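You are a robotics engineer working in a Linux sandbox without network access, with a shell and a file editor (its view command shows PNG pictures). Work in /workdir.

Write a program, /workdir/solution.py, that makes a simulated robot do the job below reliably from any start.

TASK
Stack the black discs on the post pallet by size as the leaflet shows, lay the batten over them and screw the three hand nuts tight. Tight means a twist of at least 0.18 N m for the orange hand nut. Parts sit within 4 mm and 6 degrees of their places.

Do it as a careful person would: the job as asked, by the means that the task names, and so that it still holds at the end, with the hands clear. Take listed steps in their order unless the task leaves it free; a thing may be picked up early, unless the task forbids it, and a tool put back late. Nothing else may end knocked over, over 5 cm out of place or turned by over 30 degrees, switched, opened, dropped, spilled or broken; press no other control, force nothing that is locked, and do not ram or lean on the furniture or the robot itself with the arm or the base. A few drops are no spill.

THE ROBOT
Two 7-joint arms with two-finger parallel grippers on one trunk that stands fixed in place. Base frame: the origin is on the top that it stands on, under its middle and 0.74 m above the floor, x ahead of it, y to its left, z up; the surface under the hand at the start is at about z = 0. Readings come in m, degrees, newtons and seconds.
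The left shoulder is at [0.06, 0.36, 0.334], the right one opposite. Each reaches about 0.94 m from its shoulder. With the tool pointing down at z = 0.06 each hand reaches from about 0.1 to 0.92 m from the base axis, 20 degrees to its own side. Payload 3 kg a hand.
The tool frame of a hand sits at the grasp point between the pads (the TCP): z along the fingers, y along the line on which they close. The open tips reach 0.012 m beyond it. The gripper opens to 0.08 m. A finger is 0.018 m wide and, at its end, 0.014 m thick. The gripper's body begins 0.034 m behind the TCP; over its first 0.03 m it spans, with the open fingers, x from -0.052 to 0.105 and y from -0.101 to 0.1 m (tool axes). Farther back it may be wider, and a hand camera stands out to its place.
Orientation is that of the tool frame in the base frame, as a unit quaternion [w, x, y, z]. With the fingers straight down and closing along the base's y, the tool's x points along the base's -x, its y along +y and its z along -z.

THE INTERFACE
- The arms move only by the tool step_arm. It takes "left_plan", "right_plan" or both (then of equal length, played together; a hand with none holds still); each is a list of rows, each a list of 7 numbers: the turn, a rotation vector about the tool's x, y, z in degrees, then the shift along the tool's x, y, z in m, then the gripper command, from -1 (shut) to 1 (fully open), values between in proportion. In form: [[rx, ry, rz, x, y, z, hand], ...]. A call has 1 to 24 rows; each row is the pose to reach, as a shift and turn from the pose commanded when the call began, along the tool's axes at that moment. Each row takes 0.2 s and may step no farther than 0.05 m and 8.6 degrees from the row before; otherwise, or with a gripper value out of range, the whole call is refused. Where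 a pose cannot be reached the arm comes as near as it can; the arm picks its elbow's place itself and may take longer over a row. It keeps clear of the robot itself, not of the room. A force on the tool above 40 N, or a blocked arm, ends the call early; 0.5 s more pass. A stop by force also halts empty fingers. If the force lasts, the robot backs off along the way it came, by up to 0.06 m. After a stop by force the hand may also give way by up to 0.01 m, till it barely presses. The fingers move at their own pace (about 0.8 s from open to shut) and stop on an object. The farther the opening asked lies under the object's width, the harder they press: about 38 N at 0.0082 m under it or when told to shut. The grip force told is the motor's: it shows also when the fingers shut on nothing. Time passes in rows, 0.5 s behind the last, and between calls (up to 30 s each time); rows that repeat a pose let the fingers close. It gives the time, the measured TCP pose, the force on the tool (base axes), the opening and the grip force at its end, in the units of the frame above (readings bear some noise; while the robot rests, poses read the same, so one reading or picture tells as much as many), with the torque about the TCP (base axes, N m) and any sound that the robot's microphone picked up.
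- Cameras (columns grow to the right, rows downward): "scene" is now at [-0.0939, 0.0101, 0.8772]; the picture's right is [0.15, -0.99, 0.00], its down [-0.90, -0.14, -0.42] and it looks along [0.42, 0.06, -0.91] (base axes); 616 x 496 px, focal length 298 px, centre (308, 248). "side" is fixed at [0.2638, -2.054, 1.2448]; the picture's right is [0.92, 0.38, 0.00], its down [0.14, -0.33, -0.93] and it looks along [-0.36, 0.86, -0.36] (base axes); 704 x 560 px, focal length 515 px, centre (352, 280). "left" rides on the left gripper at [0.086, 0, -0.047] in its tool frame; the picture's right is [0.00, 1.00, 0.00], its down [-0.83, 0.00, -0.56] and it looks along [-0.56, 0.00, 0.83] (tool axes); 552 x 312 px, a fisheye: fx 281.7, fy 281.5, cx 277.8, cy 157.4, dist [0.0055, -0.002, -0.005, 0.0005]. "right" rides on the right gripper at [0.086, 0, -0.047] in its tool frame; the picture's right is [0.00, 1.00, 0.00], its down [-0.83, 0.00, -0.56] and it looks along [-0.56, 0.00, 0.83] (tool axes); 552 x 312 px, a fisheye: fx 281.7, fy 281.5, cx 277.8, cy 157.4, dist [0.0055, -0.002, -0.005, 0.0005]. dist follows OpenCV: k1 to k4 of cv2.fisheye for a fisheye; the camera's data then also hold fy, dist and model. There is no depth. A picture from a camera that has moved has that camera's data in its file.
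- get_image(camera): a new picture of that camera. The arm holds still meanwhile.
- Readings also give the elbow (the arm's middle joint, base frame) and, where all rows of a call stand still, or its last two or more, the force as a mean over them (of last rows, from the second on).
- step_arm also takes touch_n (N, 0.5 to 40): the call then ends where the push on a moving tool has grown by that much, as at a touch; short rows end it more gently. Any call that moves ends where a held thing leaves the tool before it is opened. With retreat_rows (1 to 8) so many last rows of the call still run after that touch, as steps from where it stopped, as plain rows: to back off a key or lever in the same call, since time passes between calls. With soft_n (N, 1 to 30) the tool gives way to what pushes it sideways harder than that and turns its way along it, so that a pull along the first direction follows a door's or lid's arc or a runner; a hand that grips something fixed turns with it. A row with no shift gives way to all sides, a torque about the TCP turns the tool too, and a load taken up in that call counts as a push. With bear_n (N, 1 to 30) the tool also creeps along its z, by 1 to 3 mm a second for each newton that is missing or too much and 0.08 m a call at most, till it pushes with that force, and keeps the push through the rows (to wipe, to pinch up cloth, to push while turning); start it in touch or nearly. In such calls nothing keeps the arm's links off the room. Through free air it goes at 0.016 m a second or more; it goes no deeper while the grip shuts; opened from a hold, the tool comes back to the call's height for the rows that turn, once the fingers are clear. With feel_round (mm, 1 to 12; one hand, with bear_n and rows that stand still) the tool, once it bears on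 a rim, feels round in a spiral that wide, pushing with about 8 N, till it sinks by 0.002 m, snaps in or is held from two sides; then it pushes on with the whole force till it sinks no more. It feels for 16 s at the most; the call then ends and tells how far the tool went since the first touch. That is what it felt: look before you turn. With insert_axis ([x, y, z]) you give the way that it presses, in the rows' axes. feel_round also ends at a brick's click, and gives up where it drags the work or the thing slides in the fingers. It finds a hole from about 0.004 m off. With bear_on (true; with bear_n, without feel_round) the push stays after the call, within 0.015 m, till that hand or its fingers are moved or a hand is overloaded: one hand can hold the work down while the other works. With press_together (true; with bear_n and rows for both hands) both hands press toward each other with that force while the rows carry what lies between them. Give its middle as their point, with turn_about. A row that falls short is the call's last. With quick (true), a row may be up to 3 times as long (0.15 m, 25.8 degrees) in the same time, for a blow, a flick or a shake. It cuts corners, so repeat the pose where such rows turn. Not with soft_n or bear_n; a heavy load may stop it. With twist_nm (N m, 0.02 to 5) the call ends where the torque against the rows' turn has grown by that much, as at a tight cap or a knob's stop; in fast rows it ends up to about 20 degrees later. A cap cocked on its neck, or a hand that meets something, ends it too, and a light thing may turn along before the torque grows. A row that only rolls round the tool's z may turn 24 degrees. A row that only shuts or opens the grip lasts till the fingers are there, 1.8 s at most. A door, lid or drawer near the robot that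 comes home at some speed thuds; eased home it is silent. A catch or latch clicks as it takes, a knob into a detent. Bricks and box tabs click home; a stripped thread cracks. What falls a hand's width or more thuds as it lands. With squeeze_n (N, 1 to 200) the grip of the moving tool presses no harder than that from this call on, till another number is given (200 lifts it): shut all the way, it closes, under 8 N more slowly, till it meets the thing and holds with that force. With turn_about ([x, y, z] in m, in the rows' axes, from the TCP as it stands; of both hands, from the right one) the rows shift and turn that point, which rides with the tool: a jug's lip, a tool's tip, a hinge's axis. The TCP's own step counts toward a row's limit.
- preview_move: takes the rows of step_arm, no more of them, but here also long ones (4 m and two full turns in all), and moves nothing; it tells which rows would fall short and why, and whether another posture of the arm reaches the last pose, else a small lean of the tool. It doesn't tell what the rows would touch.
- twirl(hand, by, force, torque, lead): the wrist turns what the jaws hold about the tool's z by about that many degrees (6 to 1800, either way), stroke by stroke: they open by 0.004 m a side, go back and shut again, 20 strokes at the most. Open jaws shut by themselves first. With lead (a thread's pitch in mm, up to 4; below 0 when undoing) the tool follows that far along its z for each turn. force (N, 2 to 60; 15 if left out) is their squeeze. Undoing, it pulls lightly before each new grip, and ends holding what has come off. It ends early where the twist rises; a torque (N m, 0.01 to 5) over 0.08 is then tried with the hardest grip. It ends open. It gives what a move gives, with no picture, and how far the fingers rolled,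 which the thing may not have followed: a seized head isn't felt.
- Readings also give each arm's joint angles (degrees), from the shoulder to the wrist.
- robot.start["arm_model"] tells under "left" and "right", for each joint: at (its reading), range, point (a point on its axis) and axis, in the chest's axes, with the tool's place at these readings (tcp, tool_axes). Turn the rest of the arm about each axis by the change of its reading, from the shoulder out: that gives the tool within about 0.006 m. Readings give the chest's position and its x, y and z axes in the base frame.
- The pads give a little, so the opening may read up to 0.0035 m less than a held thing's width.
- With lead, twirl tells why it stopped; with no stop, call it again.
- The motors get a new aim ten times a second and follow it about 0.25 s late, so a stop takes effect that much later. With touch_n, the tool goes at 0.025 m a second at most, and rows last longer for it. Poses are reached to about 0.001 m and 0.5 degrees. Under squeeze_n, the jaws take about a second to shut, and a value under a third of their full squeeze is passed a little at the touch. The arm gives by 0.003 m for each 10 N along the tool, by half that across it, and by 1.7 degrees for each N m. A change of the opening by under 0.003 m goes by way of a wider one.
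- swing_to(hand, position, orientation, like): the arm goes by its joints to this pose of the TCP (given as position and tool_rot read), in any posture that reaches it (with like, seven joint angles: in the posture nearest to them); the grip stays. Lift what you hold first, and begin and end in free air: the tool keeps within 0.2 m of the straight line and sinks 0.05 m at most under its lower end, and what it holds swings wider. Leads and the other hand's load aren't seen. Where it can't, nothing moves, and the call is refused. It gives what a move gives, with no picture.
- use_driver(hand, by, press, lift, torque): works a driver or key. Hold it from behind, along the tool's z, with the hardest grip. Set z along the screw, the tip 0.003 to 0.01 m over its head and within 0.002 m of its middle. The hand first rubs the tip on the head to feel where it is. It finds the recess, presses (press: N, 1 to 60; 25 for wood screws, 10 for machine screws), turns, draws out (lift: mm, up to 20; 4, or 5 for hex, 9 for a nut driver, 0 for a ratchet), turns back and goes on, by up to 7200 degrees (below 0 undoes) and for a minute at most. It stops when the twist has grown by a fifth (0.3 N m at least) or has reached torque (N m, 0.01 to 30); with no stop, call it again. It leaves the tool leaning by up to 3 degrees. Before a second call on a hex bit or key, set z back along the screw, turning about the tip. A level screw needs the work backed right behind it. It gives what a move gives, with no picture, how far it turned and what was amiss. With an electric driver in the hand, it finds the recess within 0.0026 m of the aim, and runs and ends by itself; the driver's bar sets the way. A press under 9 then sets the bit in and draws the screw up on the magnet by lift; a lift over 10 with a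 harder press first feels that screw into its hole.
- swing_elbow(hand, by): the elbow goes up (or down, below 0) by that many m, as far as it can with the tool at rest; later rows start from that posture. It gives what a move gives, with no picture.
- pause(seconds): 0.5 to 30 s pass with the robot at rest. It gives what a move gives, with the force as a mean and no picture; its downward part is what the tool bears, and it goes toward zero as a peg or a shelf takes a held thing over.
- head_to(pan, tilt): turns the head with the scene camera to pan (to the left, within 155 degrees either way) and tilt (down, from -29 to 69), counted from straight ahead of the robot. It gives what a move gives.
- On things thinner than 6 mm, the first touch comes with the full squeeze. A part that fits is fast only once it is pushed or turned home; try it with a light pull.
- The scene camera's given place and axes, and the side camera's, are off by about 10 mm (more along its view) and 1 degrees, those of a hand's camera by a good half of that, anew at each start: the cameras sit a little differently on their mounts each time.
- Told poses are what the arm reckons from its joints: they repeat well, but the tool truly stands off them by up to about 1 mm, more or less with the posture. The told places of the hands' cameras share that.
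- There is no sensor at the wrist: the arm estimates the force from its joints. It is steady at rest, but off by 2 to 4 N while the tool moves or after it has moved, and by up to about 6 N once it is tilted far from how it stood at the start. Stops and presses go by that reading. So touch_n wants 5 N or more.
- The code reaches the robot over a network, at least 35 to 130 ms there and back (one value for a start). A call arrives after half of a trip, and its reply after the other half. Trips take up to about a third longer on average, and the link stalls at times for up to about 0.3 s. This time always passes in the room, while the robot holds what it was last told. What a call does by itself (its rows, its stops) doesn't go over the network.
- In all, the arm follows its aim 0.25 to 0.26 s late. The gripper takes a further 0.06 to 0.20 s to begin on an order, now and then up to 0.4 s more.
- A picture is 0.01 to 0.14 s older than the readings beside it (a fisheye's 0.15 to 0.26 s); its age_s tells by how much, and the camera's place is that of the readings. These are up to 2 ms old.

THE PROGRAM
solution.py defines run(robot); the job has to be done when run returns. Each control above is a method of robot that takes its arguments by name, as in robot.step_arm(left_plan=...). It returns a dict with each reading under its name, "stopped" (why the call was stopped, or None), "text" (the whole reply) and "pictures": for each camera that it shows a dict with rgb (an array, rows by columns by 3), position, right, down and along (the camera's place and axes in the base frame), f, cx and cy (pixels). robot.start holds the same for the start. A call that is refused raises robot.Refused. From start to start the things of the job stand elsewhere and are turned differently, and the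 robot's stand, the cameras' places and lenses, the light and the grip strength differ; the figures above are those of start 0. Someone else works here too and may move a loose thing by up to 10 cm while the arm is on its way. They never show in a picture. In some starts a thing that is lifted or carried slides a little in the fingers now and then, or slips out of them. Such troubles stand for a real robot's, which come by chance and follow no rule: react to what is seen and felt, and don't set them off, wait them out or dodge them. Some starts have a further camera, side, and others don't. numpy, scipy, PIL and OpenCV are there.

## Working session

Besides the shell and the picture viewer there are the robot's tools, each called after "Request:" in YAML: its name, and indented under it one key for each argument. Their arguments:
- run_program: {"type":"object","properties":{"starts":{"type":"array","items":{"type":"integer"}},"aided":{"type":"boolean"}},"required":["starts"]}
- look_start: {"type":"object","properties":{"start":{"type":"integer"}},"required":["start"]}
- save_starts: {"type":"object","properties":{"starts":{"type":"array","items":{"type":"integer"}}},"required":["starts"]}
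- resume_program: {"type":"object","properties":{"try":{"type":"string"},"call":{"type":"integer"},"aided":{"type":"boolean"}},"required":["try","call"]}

Start 0 reads:
time: 0.0
left_position: [0.57, 0.1933, 0.3032]
left_tool_rot: [0.0, -0.001, 1.0, 0.0]
left_contact_force: [0.0, 0.0, 0.0]
left_wrist_torque: [0.0, 0.0, 0.0]
left_opening: 0.08
left_grip_force: 0.2
left_joint angles: [13.4, -0.1, 4.7, 123.1, 0.0, 57.0, 18.2]
left_elbow: [0.1381, 0.335, 0.6499]
right_position: [0.5059, -0.2987, 0.353]
right_tool_rot: [0.0, -0.001, 1.0, 0.0]
right_contact_force: [0.0, 0.0, 0.0]
right_wrist_torque: [0.0, 0.0, 0.0]
right_opening: 0.08
right_grip_force: 0.1
right_joint angles: [2.9, -17.8, 4.5, 134.7, 1.6, 63.1, 6.5]
right_elbow: [0.0412, -0.3541, 0.6599]
chest position: [-0.0001, 0.0002, 0.334]
chest axes: [[1.0, 0.0004, 0.0], [-0.0004, 1.0, 0.0], [0.0, 0.0, 1.0]]
head pan, tilt: [8.7, 65.1]
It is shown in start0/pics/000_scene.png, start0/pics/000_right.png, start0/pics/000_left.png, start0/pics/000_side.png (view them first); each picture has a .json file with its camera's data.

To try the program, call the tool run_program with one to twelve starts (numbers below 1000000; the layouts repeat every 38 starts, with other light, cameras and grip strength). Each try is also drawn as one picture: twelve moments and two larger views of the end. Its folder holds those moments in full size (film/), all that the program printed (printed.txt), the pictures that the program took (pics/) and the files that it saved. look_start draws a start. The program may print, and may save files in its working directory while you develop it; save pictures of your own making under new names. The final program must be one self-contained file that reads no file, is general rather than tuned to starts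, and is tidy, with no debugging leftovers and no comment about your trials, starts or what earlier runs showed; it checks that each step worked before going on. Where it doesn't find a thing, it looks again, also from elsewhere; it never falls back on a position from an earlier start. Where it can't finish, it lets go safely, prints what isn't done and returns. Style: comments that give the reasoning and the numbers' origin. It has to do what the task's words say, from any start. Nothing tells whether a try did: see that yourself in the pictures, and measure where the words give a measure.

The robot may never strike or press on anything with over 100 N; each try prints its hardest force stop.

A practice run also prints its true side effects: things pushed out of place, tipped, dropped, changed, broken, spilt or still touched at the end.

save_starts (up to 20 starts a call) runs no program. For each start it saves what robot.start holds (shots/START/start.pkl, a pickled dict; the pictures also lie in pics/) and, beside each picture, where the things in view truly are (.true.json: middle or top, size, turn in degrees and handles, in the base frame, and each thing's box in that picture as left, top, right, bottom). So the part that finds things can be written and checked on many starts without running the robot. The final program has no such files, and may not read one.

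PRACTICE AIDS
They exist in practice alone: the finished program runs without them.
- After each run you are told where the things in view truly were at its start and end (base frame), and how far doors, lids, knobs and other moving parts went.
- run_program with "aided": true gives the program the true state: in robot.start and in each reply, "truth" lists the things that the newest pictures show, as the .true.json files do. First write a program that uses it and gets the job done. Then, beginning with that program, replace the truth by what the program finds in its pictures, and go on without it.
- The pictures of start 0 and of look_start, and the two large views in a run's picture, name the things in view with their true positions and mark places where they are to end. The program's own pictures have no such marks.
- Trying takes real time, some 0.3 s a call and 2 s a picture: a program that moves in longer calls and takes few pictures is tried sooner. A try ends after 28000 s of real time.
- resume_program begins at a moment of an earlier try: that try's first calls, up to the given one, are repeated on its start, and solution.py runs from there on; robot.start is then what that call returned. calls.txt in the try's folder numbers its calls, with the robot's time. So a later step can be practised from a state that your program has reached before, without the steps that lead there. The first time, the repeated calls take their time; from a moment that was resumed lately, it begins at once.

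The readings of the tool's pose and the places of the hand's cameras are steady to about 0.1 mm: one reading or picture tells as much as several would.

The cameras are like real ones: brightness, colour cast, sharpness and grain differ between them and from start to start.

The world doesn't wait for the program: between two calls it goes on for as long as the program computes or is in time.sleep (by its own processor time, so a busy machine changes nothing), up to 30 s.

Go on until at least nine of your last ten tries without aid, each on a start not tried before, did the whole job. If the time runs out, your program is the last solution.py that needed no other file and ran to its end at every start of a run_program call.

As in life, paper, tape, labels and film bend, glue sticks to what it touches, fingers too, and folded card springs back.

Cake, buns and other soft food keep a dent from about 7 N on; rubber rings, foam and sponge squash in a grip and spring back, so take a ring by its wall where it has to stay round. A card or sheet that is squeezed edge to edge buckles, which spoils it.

```bash
cd /workdir; ls -laR . | head -50; cat start0/pics/*.json; nproc; python3 -c "import cv2, scipy, numpy; print(cv2.__version__, scipy.__version__, numpy.__version__)"
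```

```text
.:
total 16
drwxr-xr-x  4 agent agent 4096 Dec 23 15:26 .
drwxr-xr-x 22 root  root  4096 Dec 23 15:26 ..
drwxr-xr-x  2 agent agent 4096 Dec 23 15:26 pics
drwxr-xr-x  3 agent agent 4096 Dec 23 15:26 start0

./pics:
total 8
drwxr-xr-x 2 agent agent 4096 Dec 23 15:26 .
drwxr-xr-x 4 agent agent 4096 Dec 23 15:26 ..

./start0:
total 12
drwxr-xr-x 3 agent agent 4096 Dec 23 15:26 .
drwxr-xr-x 4 agent agent 4096 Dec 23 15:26 ..
drwxr-xr-x 2 agent agent 4096 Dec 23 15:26 pics

./start0/pics:
total 1652
drwxr-xr-x 2 agent agent   4096 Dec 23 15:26 .
drwxr-xr-x 3 agent agent   4096 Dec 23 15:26 ..
-rw-r--r-- 1 agent agent    269 Jan  1  1970 000_left.json
-rw-r--r-- 1 agent agent 224669 Jan  1  1970 000_left.png
-rw-r--r-- 1 agent agent    272 Jan  1  1970 000_right.json
-rw-r--r-- 1 agent agent 284259 Jan  1  1970 000_right.png
-rw-r--r-- 1 agent agent    198 Jan  1  1970 000_scene.json
-rw-r--r-- 1 agent agent 484857 Jan  1  1970 000_scene.png
-rw-r--r-- 1 agent agent    197 Jan  1  1970 000_side.json
-rw-r--r-- 1 agent agent 665918 Jan  1  1970 000_side.png
{"position": [0.4849, 0.1926, 0.3505], "right": [-0.0016, 1.0, 0.0001], "down": [0.8266, 0.0013, 0.5628], "along": [0.5628, 0.0009, -0.8266], "f": 281.7, "cx": 277.8, "cy": 157.4, "fy": 281.5, "dist": [0.0055, -0.002, -0.005, 0.0005], "model": "fisheye", "age_s": 0.16}{"position": [0.4216, -0.2991, 0.3997], "right": [-0.0018, 1.0, -0.0002], "down": [0.8267, 0.0015, 0.5625], "along": [0.5625, 0.0009, -0.8267], "f": 281.7, "cx": 277.8, "cy": 157.4, "fy": 281.5, "dist": [0.0055, -0.002, -0.005, 0.0005], "model": "fisheye", "age_s": 0.191}{"position": [-0.0939, 0.0101, 0.8772], "right": [0.1519, -0.9884, 0.0], "down": [-0.8965, -0.1377, -0.4211], "along": [0.4162, 0.0639, -0.907], "f": 297.8, "cx": 308.0, "cy": 248.0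, "age_s": 0.029}{"position": [0.2638, -2.054, 1.2448], "right": [0.9231, 0.3846, 0.0], "down": [0.1374, -0.3297, -0.9341], "along": [-0.3593, 0.8622, -0.3571], "f": 515.3, "cx": 352.0, "cy": 280.0, "age_s": 0.028}2
4.12.0 1.16.1 2.3.5
```

View /workdir/start0/pics/000_scene.png

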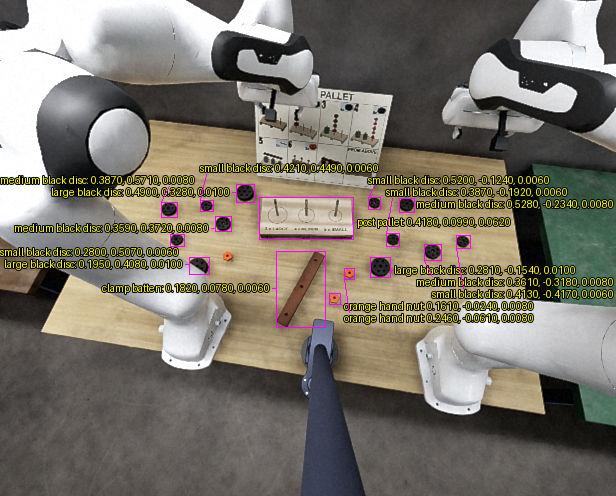

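View /workdir/start0/pics/000_right.png

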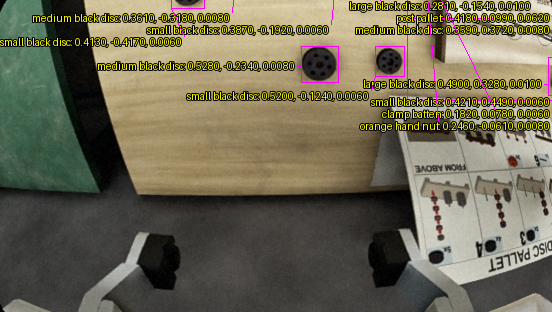

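View /workdir/start0/pics/000_left.png

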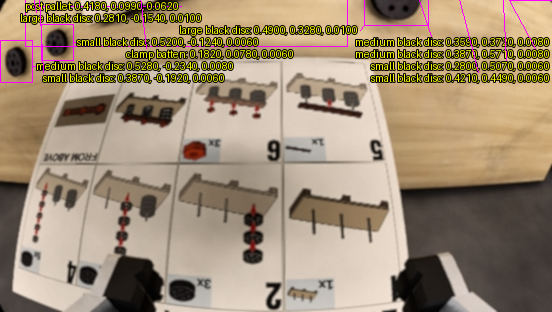

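View /workdir/start0/pics/000_side.png

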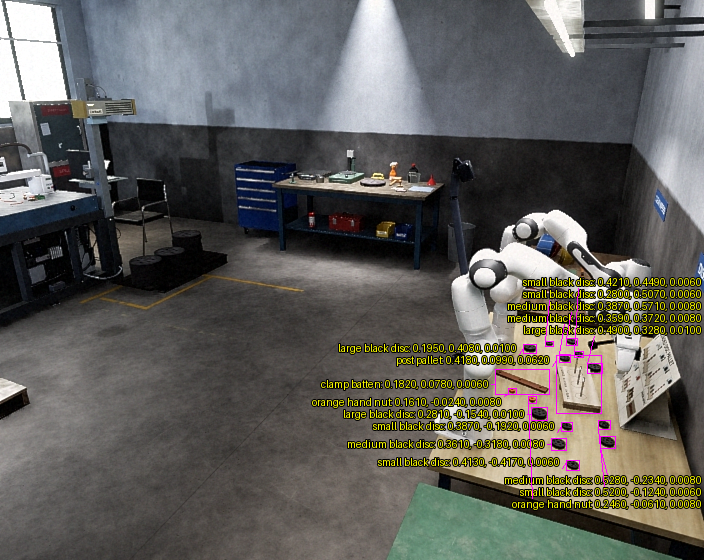

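Request:
save_starts:
  starts: [0,1,2,3,4,5,6,7,8,9,10,11,12,13,14,15,16,17,18,19]

```text
shots/0: start.pkl, pics/000_scene.true.json, pics/000_right.true.json, pics/000_left.true.json, pics/000_side.true.json
shots/1: start.pkl, pics/000_scene.true.json, pics/000_right.true.json, pics/000_left.true.json, pics/000_side.true.json
shots/2: start.pkl, pics/000_scene.true.json, pics/000_right.true.json, pics/000_left.true.json, pics/000_side.true.json
shots/3: start.pkl, pics/000_scene.true.json, pics/000_right.true.json, pics/000_left.true.json, pics/000_side.true.json
shots/4: start.pkl, pics/000_scene.true.json, pics/000_right.true.json, pics/000_left.true.json, pics/000_side.true.json
shots/5: start.pkl, pics/000_scene.true.json, pics/000_right.true.json, pics/000_left.true.json, pics/000_side.true.json
shots/6: start.pkl, pics/000_scene.true.json, pics/000_right.true.json, pics/000_left.true.json
shots/7: start.pkl, pics/000_scene.true.json, pics/000_right.true.json, pics/000_left.true.json
shots/8: start.pkl, pics/000_scene.true.json, pics/000_right.true.json, pics/000_left.true.json, pics/000_side.true.json
shots/9: start.pkl, pics/000_scene.true.json, pics/000_right.true.json, pics/000_left.true.json, pics/000_side.true.json
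shots/10: start.pkl, pics/000_scene.true.json, pics/000_right.true.json, pics/000_left.true.json, pics/000_side.true.json
shots/11: start.pkl, pics/000_scene.true.json, pics/000_right.true.json, pics/000_left.true.json, pics/000_side.true.json
shots/12: start.pkl, pics/000_scene.true.json, pics/000_right.true.json, pics/000_left.true.json
shots/13: start.pkl, pics/000_scene.true.json, pics/000_right.true.json, pics/000_left.true.json, pics/000_side.true.json
shots/14: start.pkl, pics/000_scene.true.json, pics/000_right.true.json, pics/000_left.true.json
shots/15: start.pkl, pics/000_scene.true.json, pics/000_right.true.json, pics/000_left.true.json
shots/16: start.pkl, pics/000_scene.true.json, pics/000_right.true.json, pics/000_left.true.json, pics/000_side.true.json
shots/17: start.pkl, pics/000_scene.true.json, pics/000_right.true.json, pics/000_left.true.json, pics/000_side.true.json
shots/18: start.pkl, pics/000_scene.true.json, pics/000_right.true.json, pics/000_left.true.json, pics/000_side.true.json
shots/19: start.pkl, pics/000_scene.true.json, pics/000_right.true.json, pics/000_left.true.json, pics/000_side.true.json
```

Request:
save_starts:
  starts: [20,21,22,23,24,25,26,27,28,29,30,31,32,33,34,35,36,37]

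```text
shots/20: start.pkl, pics/000_scene.true.json, pics/000_right.true.json, pics/000_left.true.json, pics/000_side.true.json
shots/21: start.pkl, pics/000_scene.true.json, pics/000_right.true.json, pics/000_left.true.json, pics/000_side.true.json
shots/22: start.pkl, pics/000_scene.true.json, pics/000_right.true.json, pics/000_left.true.json, pics/000_side.true.json
shots/23: start.pkl, pics/000_scene.true.json, pics/000_right.true.json, pics/000_left.true.json, pics/000_side.true.json
shots/24: start.pkl, pics/000_scene.true.json, pics/000_right.true.json, pics/000_left.true.json
shots/25: start.pkl, pics/000_scene.true.json, pics/000_right.true.json, pics/000_left.true.json, pics/000_side.true.json
shots/26: start.pkl, pics/000_scene.true.json, pics/000_right.true.json, pics/000_left.true.json, pics/000_side.true.json
shots/27: start.pkl, pics/000_scene.true.json, pics/000_right.true.json, pics/000_left.true.json, pics/000_side.true.json
shots/28: start.pkl, pics/000_scene.true.json, pics/000_right.true.json, pics/000_left.true.json, pics/000_side.true.json
shots/29: start.pkl, pics/000_scene.true.json, pics/000_right.true.json, pics/000_left.true.json
shots/30: start.pkl, pics/000_scene.true.json, pics/000_right.true.json, pics/000_left.true.json, pics/000_side.true.json
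shots/31: start.pkl, pics/000_scene.true.json, pics/000_right.true.json, pics/000_left.true.json
shots/32: start.pkl, pics/000_scene.true.json, pics/000_right.true.json, pics/000_left.true.json, pics/000_side.true.json
shots/33: start.pkl, pics/000_scene.true.json, pics/000_right.true.json, pics/000_left.true.json, pics/000_side.true.json
shots/34: start.pkl, pics/000_scene.true.json, pics/000_right.true.json, pics/000_left.true.json, pics/000_side.true.json
shots/35: start.pkl, pics/000_scene.true.json, pics/000_right.true.json, pics/000_left.true.json
shots/36: start.pkl, pics/000_scene.true.json, pics/000_right.true.json, pics/000_left.true.json, pics/000_side.true.json
shots/37: start.pkl, pics/000_scene.true.json, pics/000_right.true.json, pics/000_left.true.json, pics/000_side.true.json
```

```bash
cd /workdir; ls -R shots/0; cat shots/0/pics/000_scene.true.json; python3 -c "
import pickle
d=pickle.load(open('shots/0/start.pkl','rb'))
for k,v in d.items():
    if k=='pictures':
        for c,p in v.items(): print(c,{a:(b if a!='rgb' else b.shape) for a,b in p.items()})
    else: print(k,repr(v))
"
```

```text
shots/0:
pics
start.pkl

shots/0/pics:
000_left.json
000_left.png
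000_left.true.json
000_right.json
000_right.png
000_right.true.json
000_scene.json
000_scene.png
000_scene.true.json
000_side.json
000_side.png
000_side.true.json
{"time_s": 0.0, "things": [{"name": "post pallet", "centre": [0.418, 0.099, 0.062], "size": [0.3, 0.14, 0.124], "yaw": -82.0, "tilt": 0, "foot_top_z": [0.0, 0.124], "box": [259, 197, 353, 239]}, {"name": "large black disc", "centre": [0.195, 0.408, 0.01], "size": [0.06, 0.06, 0.02], "yaw": -44.0, "tilt": 0, "foot_top_z": [0.0, 0.02], "box": [189, 257, 209, 274]}, {"name": "large black disc", "centre": [0.281, -0.154, 0.01], "size": [0.06, 0.06, 0.02], "yaw": -141.0, "tilt": 0, "foot_top_z": [0.0, 0.02], "box": [370, 257, 390, 277]}, {"name": "large black disc", "centre": [0.49, 0.328, 0.01], "size": [0.06, 0.06, 0.02], "yaw": 36.0, "tilt": 0, "foot_top_z": [0.0, 0.02], "box": [236, 184, 254, 202]}, {"name": "medium black disc", "centre": [0.361, -0.318, 0.008], "size": [0.05, 0.05, 0.015], "yaw": -3.0, "tilt": 0, "foot_top_z": [0.0, 0.015], "box": [424, 244, 441, 260]}, {"name": "medium black disc", "centre": [0.359, 0.372, 0.008], "size": [0.05, 0.05, 0.015], "yaw": -158.0, "tilt": 0, "foot_top_z": [0.0, 0.015], "box": [215, 216, 231, 231]}, {"name": "medium black disc", "centre": [0.528, -0.234, 0.008], "size": [0.05, 0.05, 0.015], "yaw": 81.0, "tilt": 0, "foot_top_z": [0.0, 0.015], "box": [399, 198, 414, 212]}, {"name": "medium black disc", "centre": [0.387, 0.571, 0.008], "size": [0.05, 0.05, 0.015], "yaw": -15.0, "tilt": 0, "foot_top_z": [0.0, 0.015], "box": [161, 202, 177, 217]}, {"name": "small black disc", "centre": [0.28, 0.507, 0.006], "size": [0.04, 0.04, 0.012], "yaw": -12.0, "tilt": 0, "foot_top_z": [0.0, 0.012], "box": [170, 234, 184, 246]}, {"name": "small black disc", "centre": [0.387, -0.192, 0.006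], "size": [0.04, 0.04, 0.012], "yaw": 93.0, "tilt": 0, "foot_top_z": [0.0, 0.012], "box": [386, 233, 399, 246]}, {"name": "small black disc", "centre": [0.52, -0.124, 0.006], "size": [0.04, 0.04, 0.012], "yaw": -114.0, "tilt": 0, "foot_top_z": [0.0, 0.012], "box": [368, 197, 380, 209]}, {"name": "small black disc", "centre": [0.421, 0.449, 0.006], "size": [0.04, 0.04, 0.012], "yaw": 146.0, "tilt": 0, "foot_top_z": [0.0, 0.012], "box": [200, 200, 213, 211]}, {"name": "small black disc", "centre": [0.413, -0.417, 0.006], "size": [0.04, 0.04, 0.012], "yaw": 137.0, "tilt": 0, "foot_top_z": [0.0, 0.012], "box": [456, 235, 470, 248]}, {"name": "clamp batten", "centre": [0.182, 0.078, 0.006], "size": [0.25, 0.036, 0.012], "yaw": -19.0, "tilt": 0, "foot_top_z": [0.0, 0.012], "box": [276, 251, 325, 327]}, {"name": "orange hand nut", "centre": [0.161, -0.024, 0.008], "size": [0.031, 0.031, 0.016], "yaw": -89.0, "tilt": 0, "foot_top_z": [0.0, 0.016], "box": [329, 293, 340, 304]}, {"name": "orange hand nut", "centre": [0.246, -0.061, 0.008], "size": [0.031, 0.031, 0.016], "yaw": 72.0, "tilt": 0, "foot_top_z": [0.0, 0.016], "box": [344, 268, 354, 279]}]}stopped None
text 'time: 0.0\nleft_position: [0.57, 0.1933, 0.3032]\nleft_tool_rot: [0.0, -0.001, 1.0, 0.0]\nleft_contact_force: [0.0, 0.0, 0.0]\nleft_wrist_torque: [0.0, 0.0, 0.0]\nleft_opening: 0.08\nleft_grip_force: 0.2\nleft_joint angles: [13.4, -0.1, 4.7, 123.1, 0.0, 57.0, 18.2]\nleft_elbow: [0.1381, 0.335, 0.6499]\nright_position: [0.5059, -0.2987, 0.353]\nright_tool_rot: [0.0, -0.001, 1.0, 0.0]\nright_contact_force: [0.0, 0.0, 0.0]\nright_wrist_torque: [0.0, 0.0, 0.0]\nright_opening: 0.08\nright_grip_force: 0.1\nright_joint angles: [2.9, -17.8, 4.5, 134.7, 1.6, 63.1, 6.5]\nright_elbow: [0.0412, -0.3541, 0.6599]\nchest position: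 [-0.0001, 0.0002, 0.334]\nchest axes: [[1.0, 0.0004, 0.0], [-0.0004, 1.0, 0.0], [0.0, 0.0, 1.0]]\nhead pan, tilt: [8.7, 65.1]'
time 0.0
left_position [0.57, 0.1933, 0.3032]
left_tool_rot [0.0, -0.001, 1.0, 0.0]
left_contact_force [0.0, 0.0, 0.0]
left_wrist_torque [0.0, 0.0, 0.0]
left_opening 0.08
left_grip_force 0.2
left_joint angles [13.4, -0.1, 4.7, 123.1, 0.0, 57.0, 18.2]
left_elbow [0.1381, 0.335, 0.6499]
right_position [0.5059, -0.2987, 0.353]
right_tool_rot [0.0, -0.001, 1.0, 0.0]
right_contact_force [0.0, 0.0, 0.0]
right_wrist_torque [0.0, 0.0, 0.0]
right_opening 0.08
right_grip_force 0.1
right_joint angles [2.9, -17.8, 4.5, 134.7, 1.6, 63.1, 6.5]
right_elbow [0.0412, -0.3541, 0.6599]
chest position [-0.0001, 0.0002, 0.334]
chest axes [[1.0, 0.0004, 0.0], [-0.0004, 1.0, 0.0], [0.0, 0.0, 1.0]]
head pan, tilt [8.7, 65.1]
scene {'position': array([-0.0939,  0.0101,  0.8772]), 'right': array([ 0.1519, -0.9884,  0.    ]), 'down': array([-0.8965, -0.1377, -0.4211]), 'along': array([ 0.4162,  0.0639, -0.907 ]), 'f': 297.8, 'cx': 308.0, 'cy': 248.0, 'age_s': 0.029, 'rgb': (496, 616, 3)}
right {'position': array([ 0.4216, -0.2991,  0.3997]), 'right': array([-1.8e-03,  1.0e+00, -2.0e-04]), 'down': array([0.8267, 0.0015, 0.5625]), 'along': array([ 0.5625,  0.0009, -0.8267]), 'f': 281.7, 'cx': 277.8, 'cy': 157.4, 'fy': 281.5, 'dist': array([ 0.0055, -0.002 , -0.005 ,  0.0005]), 'model': 'fisheye', 'age_s': 0.191, 'rgb': (312, 552, 3)}
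left {'position': array([0.4849, 0.1926, 0.3505]), 'right': array([-1.6e-03,  1.0e+00,  1.0e-04]), 'down': array([0.8266, 0.0013, 0.5628]), 'along': array([ 0.5628,  0.0009, -0.8266]), 'f': 281.7, 'cx': 277.8, 'cy': 157.4, 'fy': 281.5, 'dist': array([ 0.0055, -0.002 , -0.005 ,  0.0005]), 'model': 'fisheye', 'age_s': 0.16, 'rgb': (312, 552, 3)}
side {'position': array([ 0.2638, -2.054 ,  1.2448]), 'right': array([0.9231, 0.3846, 0.    ]), 'down': array([ 0.1374, -0.3297, -0.9341]), 'along': array([-0.3593,  0.8622, -0.3571]), 'f': 515.3, 'cx': 352.0, 'cy': 280.0, 'age_s': 0.028, 'rgb': (560, 704, 3)}
arm_model {'left': {'at': [13.42, -0.13, 4.7, 123.13, 0.0, 57.01, 18.19], 'range': [[-164.0, 164.0], [-99.0, 99.0], [-164.0, 164.0], [6.0, 174.0], [-164.0, 164.0], [-33.0, 179.0], [-209.0, 119.0]], 'point': [[0.06, 0.36, 0.0], [0.06, 0.36, 0.0], [0.0593, 0.3602, 0.316], [0.1377, 0.3345, 0.3162], [0.4865, 0.2204, 0.1763], [0.4865, 0.2204, 0.1763], [0.5701, 0.193, 0.0693]], 'axis': [[0.0, 0.0, -1.0], [0.2322, 0.9727, 0.0], [0.0022, -0.0005, -1.0], [0.3111, 0.9504, 0.0002], [-0.7971, 0.2608, 0.5447], [0.3111, 0.9504, 0.0002], [0.0001, -0.0003, 1.0]], 'slides': [False, False, False, False, False, False, False], 'tcp': [0.5701, 0.193, -0.0308], 'tool_axes': [[-1.0, -0.0011, 0.0001], [-0.0011, 1.0, 0.0003], [-0.0001, 0.0003, -1.0]]}, 'right': {'at': [2.93, -17.81, 4.52, 134.65, 1.56, 63.13, 6.47], 'range': [[-164.0, 164.0], [-99.0, 99.0], [-164.0, 164.0], [6.0, 174.0], [-164.0, 164.0], [-33.0, 179.0], [-209.0, 119.0]], 'point': [[0.06, -0.36, 0.0], [0.06, -0.36, 0.0], [-0.0365, -0.3649, 0.3009], [0.0413, -0.3544, 0.326], [0.4184, -0.309, 0.2259], [0.4184, -0.309, 0.2259], [0.5058, -0.299, 0.1189]], 'axis': [[0.0, 0.0, 1.0], [-0.0511, 0.9987, 0.0], [-0.3055, -0.0156, 0.9521], [-0.126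, 0.9917, -0.0241], [0.8861, 0.1015, -0.4522], [-0.1138, 0.9935, 0.0002], [-0.0003, 0.0001, -1.0]], 'slides': [False, False, False, False, False, False, False], 'tcp': [0.5058, -0.2989, 0.0189], 'tool_axes': [[-1.0, -0.001, 0.0003], [-0.001, 1.0, 0.0001], [-0.0003, 0.0001, -1.0]]}}
```

```bash
cd /workdir; mkdir -p v; cat > /tmp/m.py <<'E'
import pickle, json, numpy as np, cv2
from PIL import Image
for g in range(0,38,6):
    ims=[]
    for s in range(g,min(g+6,38)):
        d=pickle.load(open(f'shots/{s}/start.pkl','rb'))
        im=d['pictures']['scene']['rgb'].copy()
        im=cv2.resize(im,(616,496))
        cv2.putText(im,str(s),(5,25),0,0.8,(255,255,0),2)
        ims.append(im)
    while len(ims)<6: ims.append(np.zeros_like(ims[0]))
    Image.fromarray(np.vstack([np.hstack(ims[:3]),np.hstack(ims[3:])])).save(f'v/m{g}.png')
for s in range(38):
    d=pickle.load(open(f'shots/{s}/start.pkl','rb'))
    t=json.load(open(f'shots/{s}/pics/000_scene.true.json'))['things']
    from collections import Counter
    c=Counter(x['name'] for x in t)
    p=[x for x in t if x['name']=='post pallet']
    b=[x for x in t if x['name']=='clamp batten']
    print(s,[(x['centre'],x['size'],x['yaw']) for x in p],[(x['centre'][:2],x['size'],x['yaw']) for x in b],[c[k] for k in ('large black disc','medium black disc','small black disc','orange hand nut')],[k for k in c if k not in('large black disc','medium black disc','small black disc','orange hand nut','post pallet','clamp batten')], np.round(d['pictures']['scene']['position'],2), d['pictures']['scene']['f'],d['head pan, tilt'])
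E
python3 /tmp/m.py
```

```text
0 [([0.418, 0.099, 0.062], [0.3, 0.14, 0.124], -82.0)] [([0.182, 0.078], [0.25, 0.036, 0.012], -19.0)] [3, 4, 5, 2] [] [-0.09  0.01  0.88] 297.8 [8.7, 65.1]Traceback (most recent call last):
  File "/tmp/m.py", line 20, in <module>
    print(s,[(x['centre'],x['size'],x['yaw']) for x in p],[(x['centre'][:2],x['size'],x['yaw']) for x in b],[c[k] for k in ('large black disc','medium black disc','small black disc','orange hand nut')],[k for k in c if k not in('large black disc','medium black disc','small black disc','orange hand nut','post pallet','clamp batten')], np.round(d['pictures']['scene']['position'],2), d['pictures']['scene']['f'],d['head pan, tilt'])
                                                                                                                                                                                                                                                                                                                                                                                                                            ~^^^^^^^^^^^^^^^^^^
KeyError: 'head pan, tilt'
```

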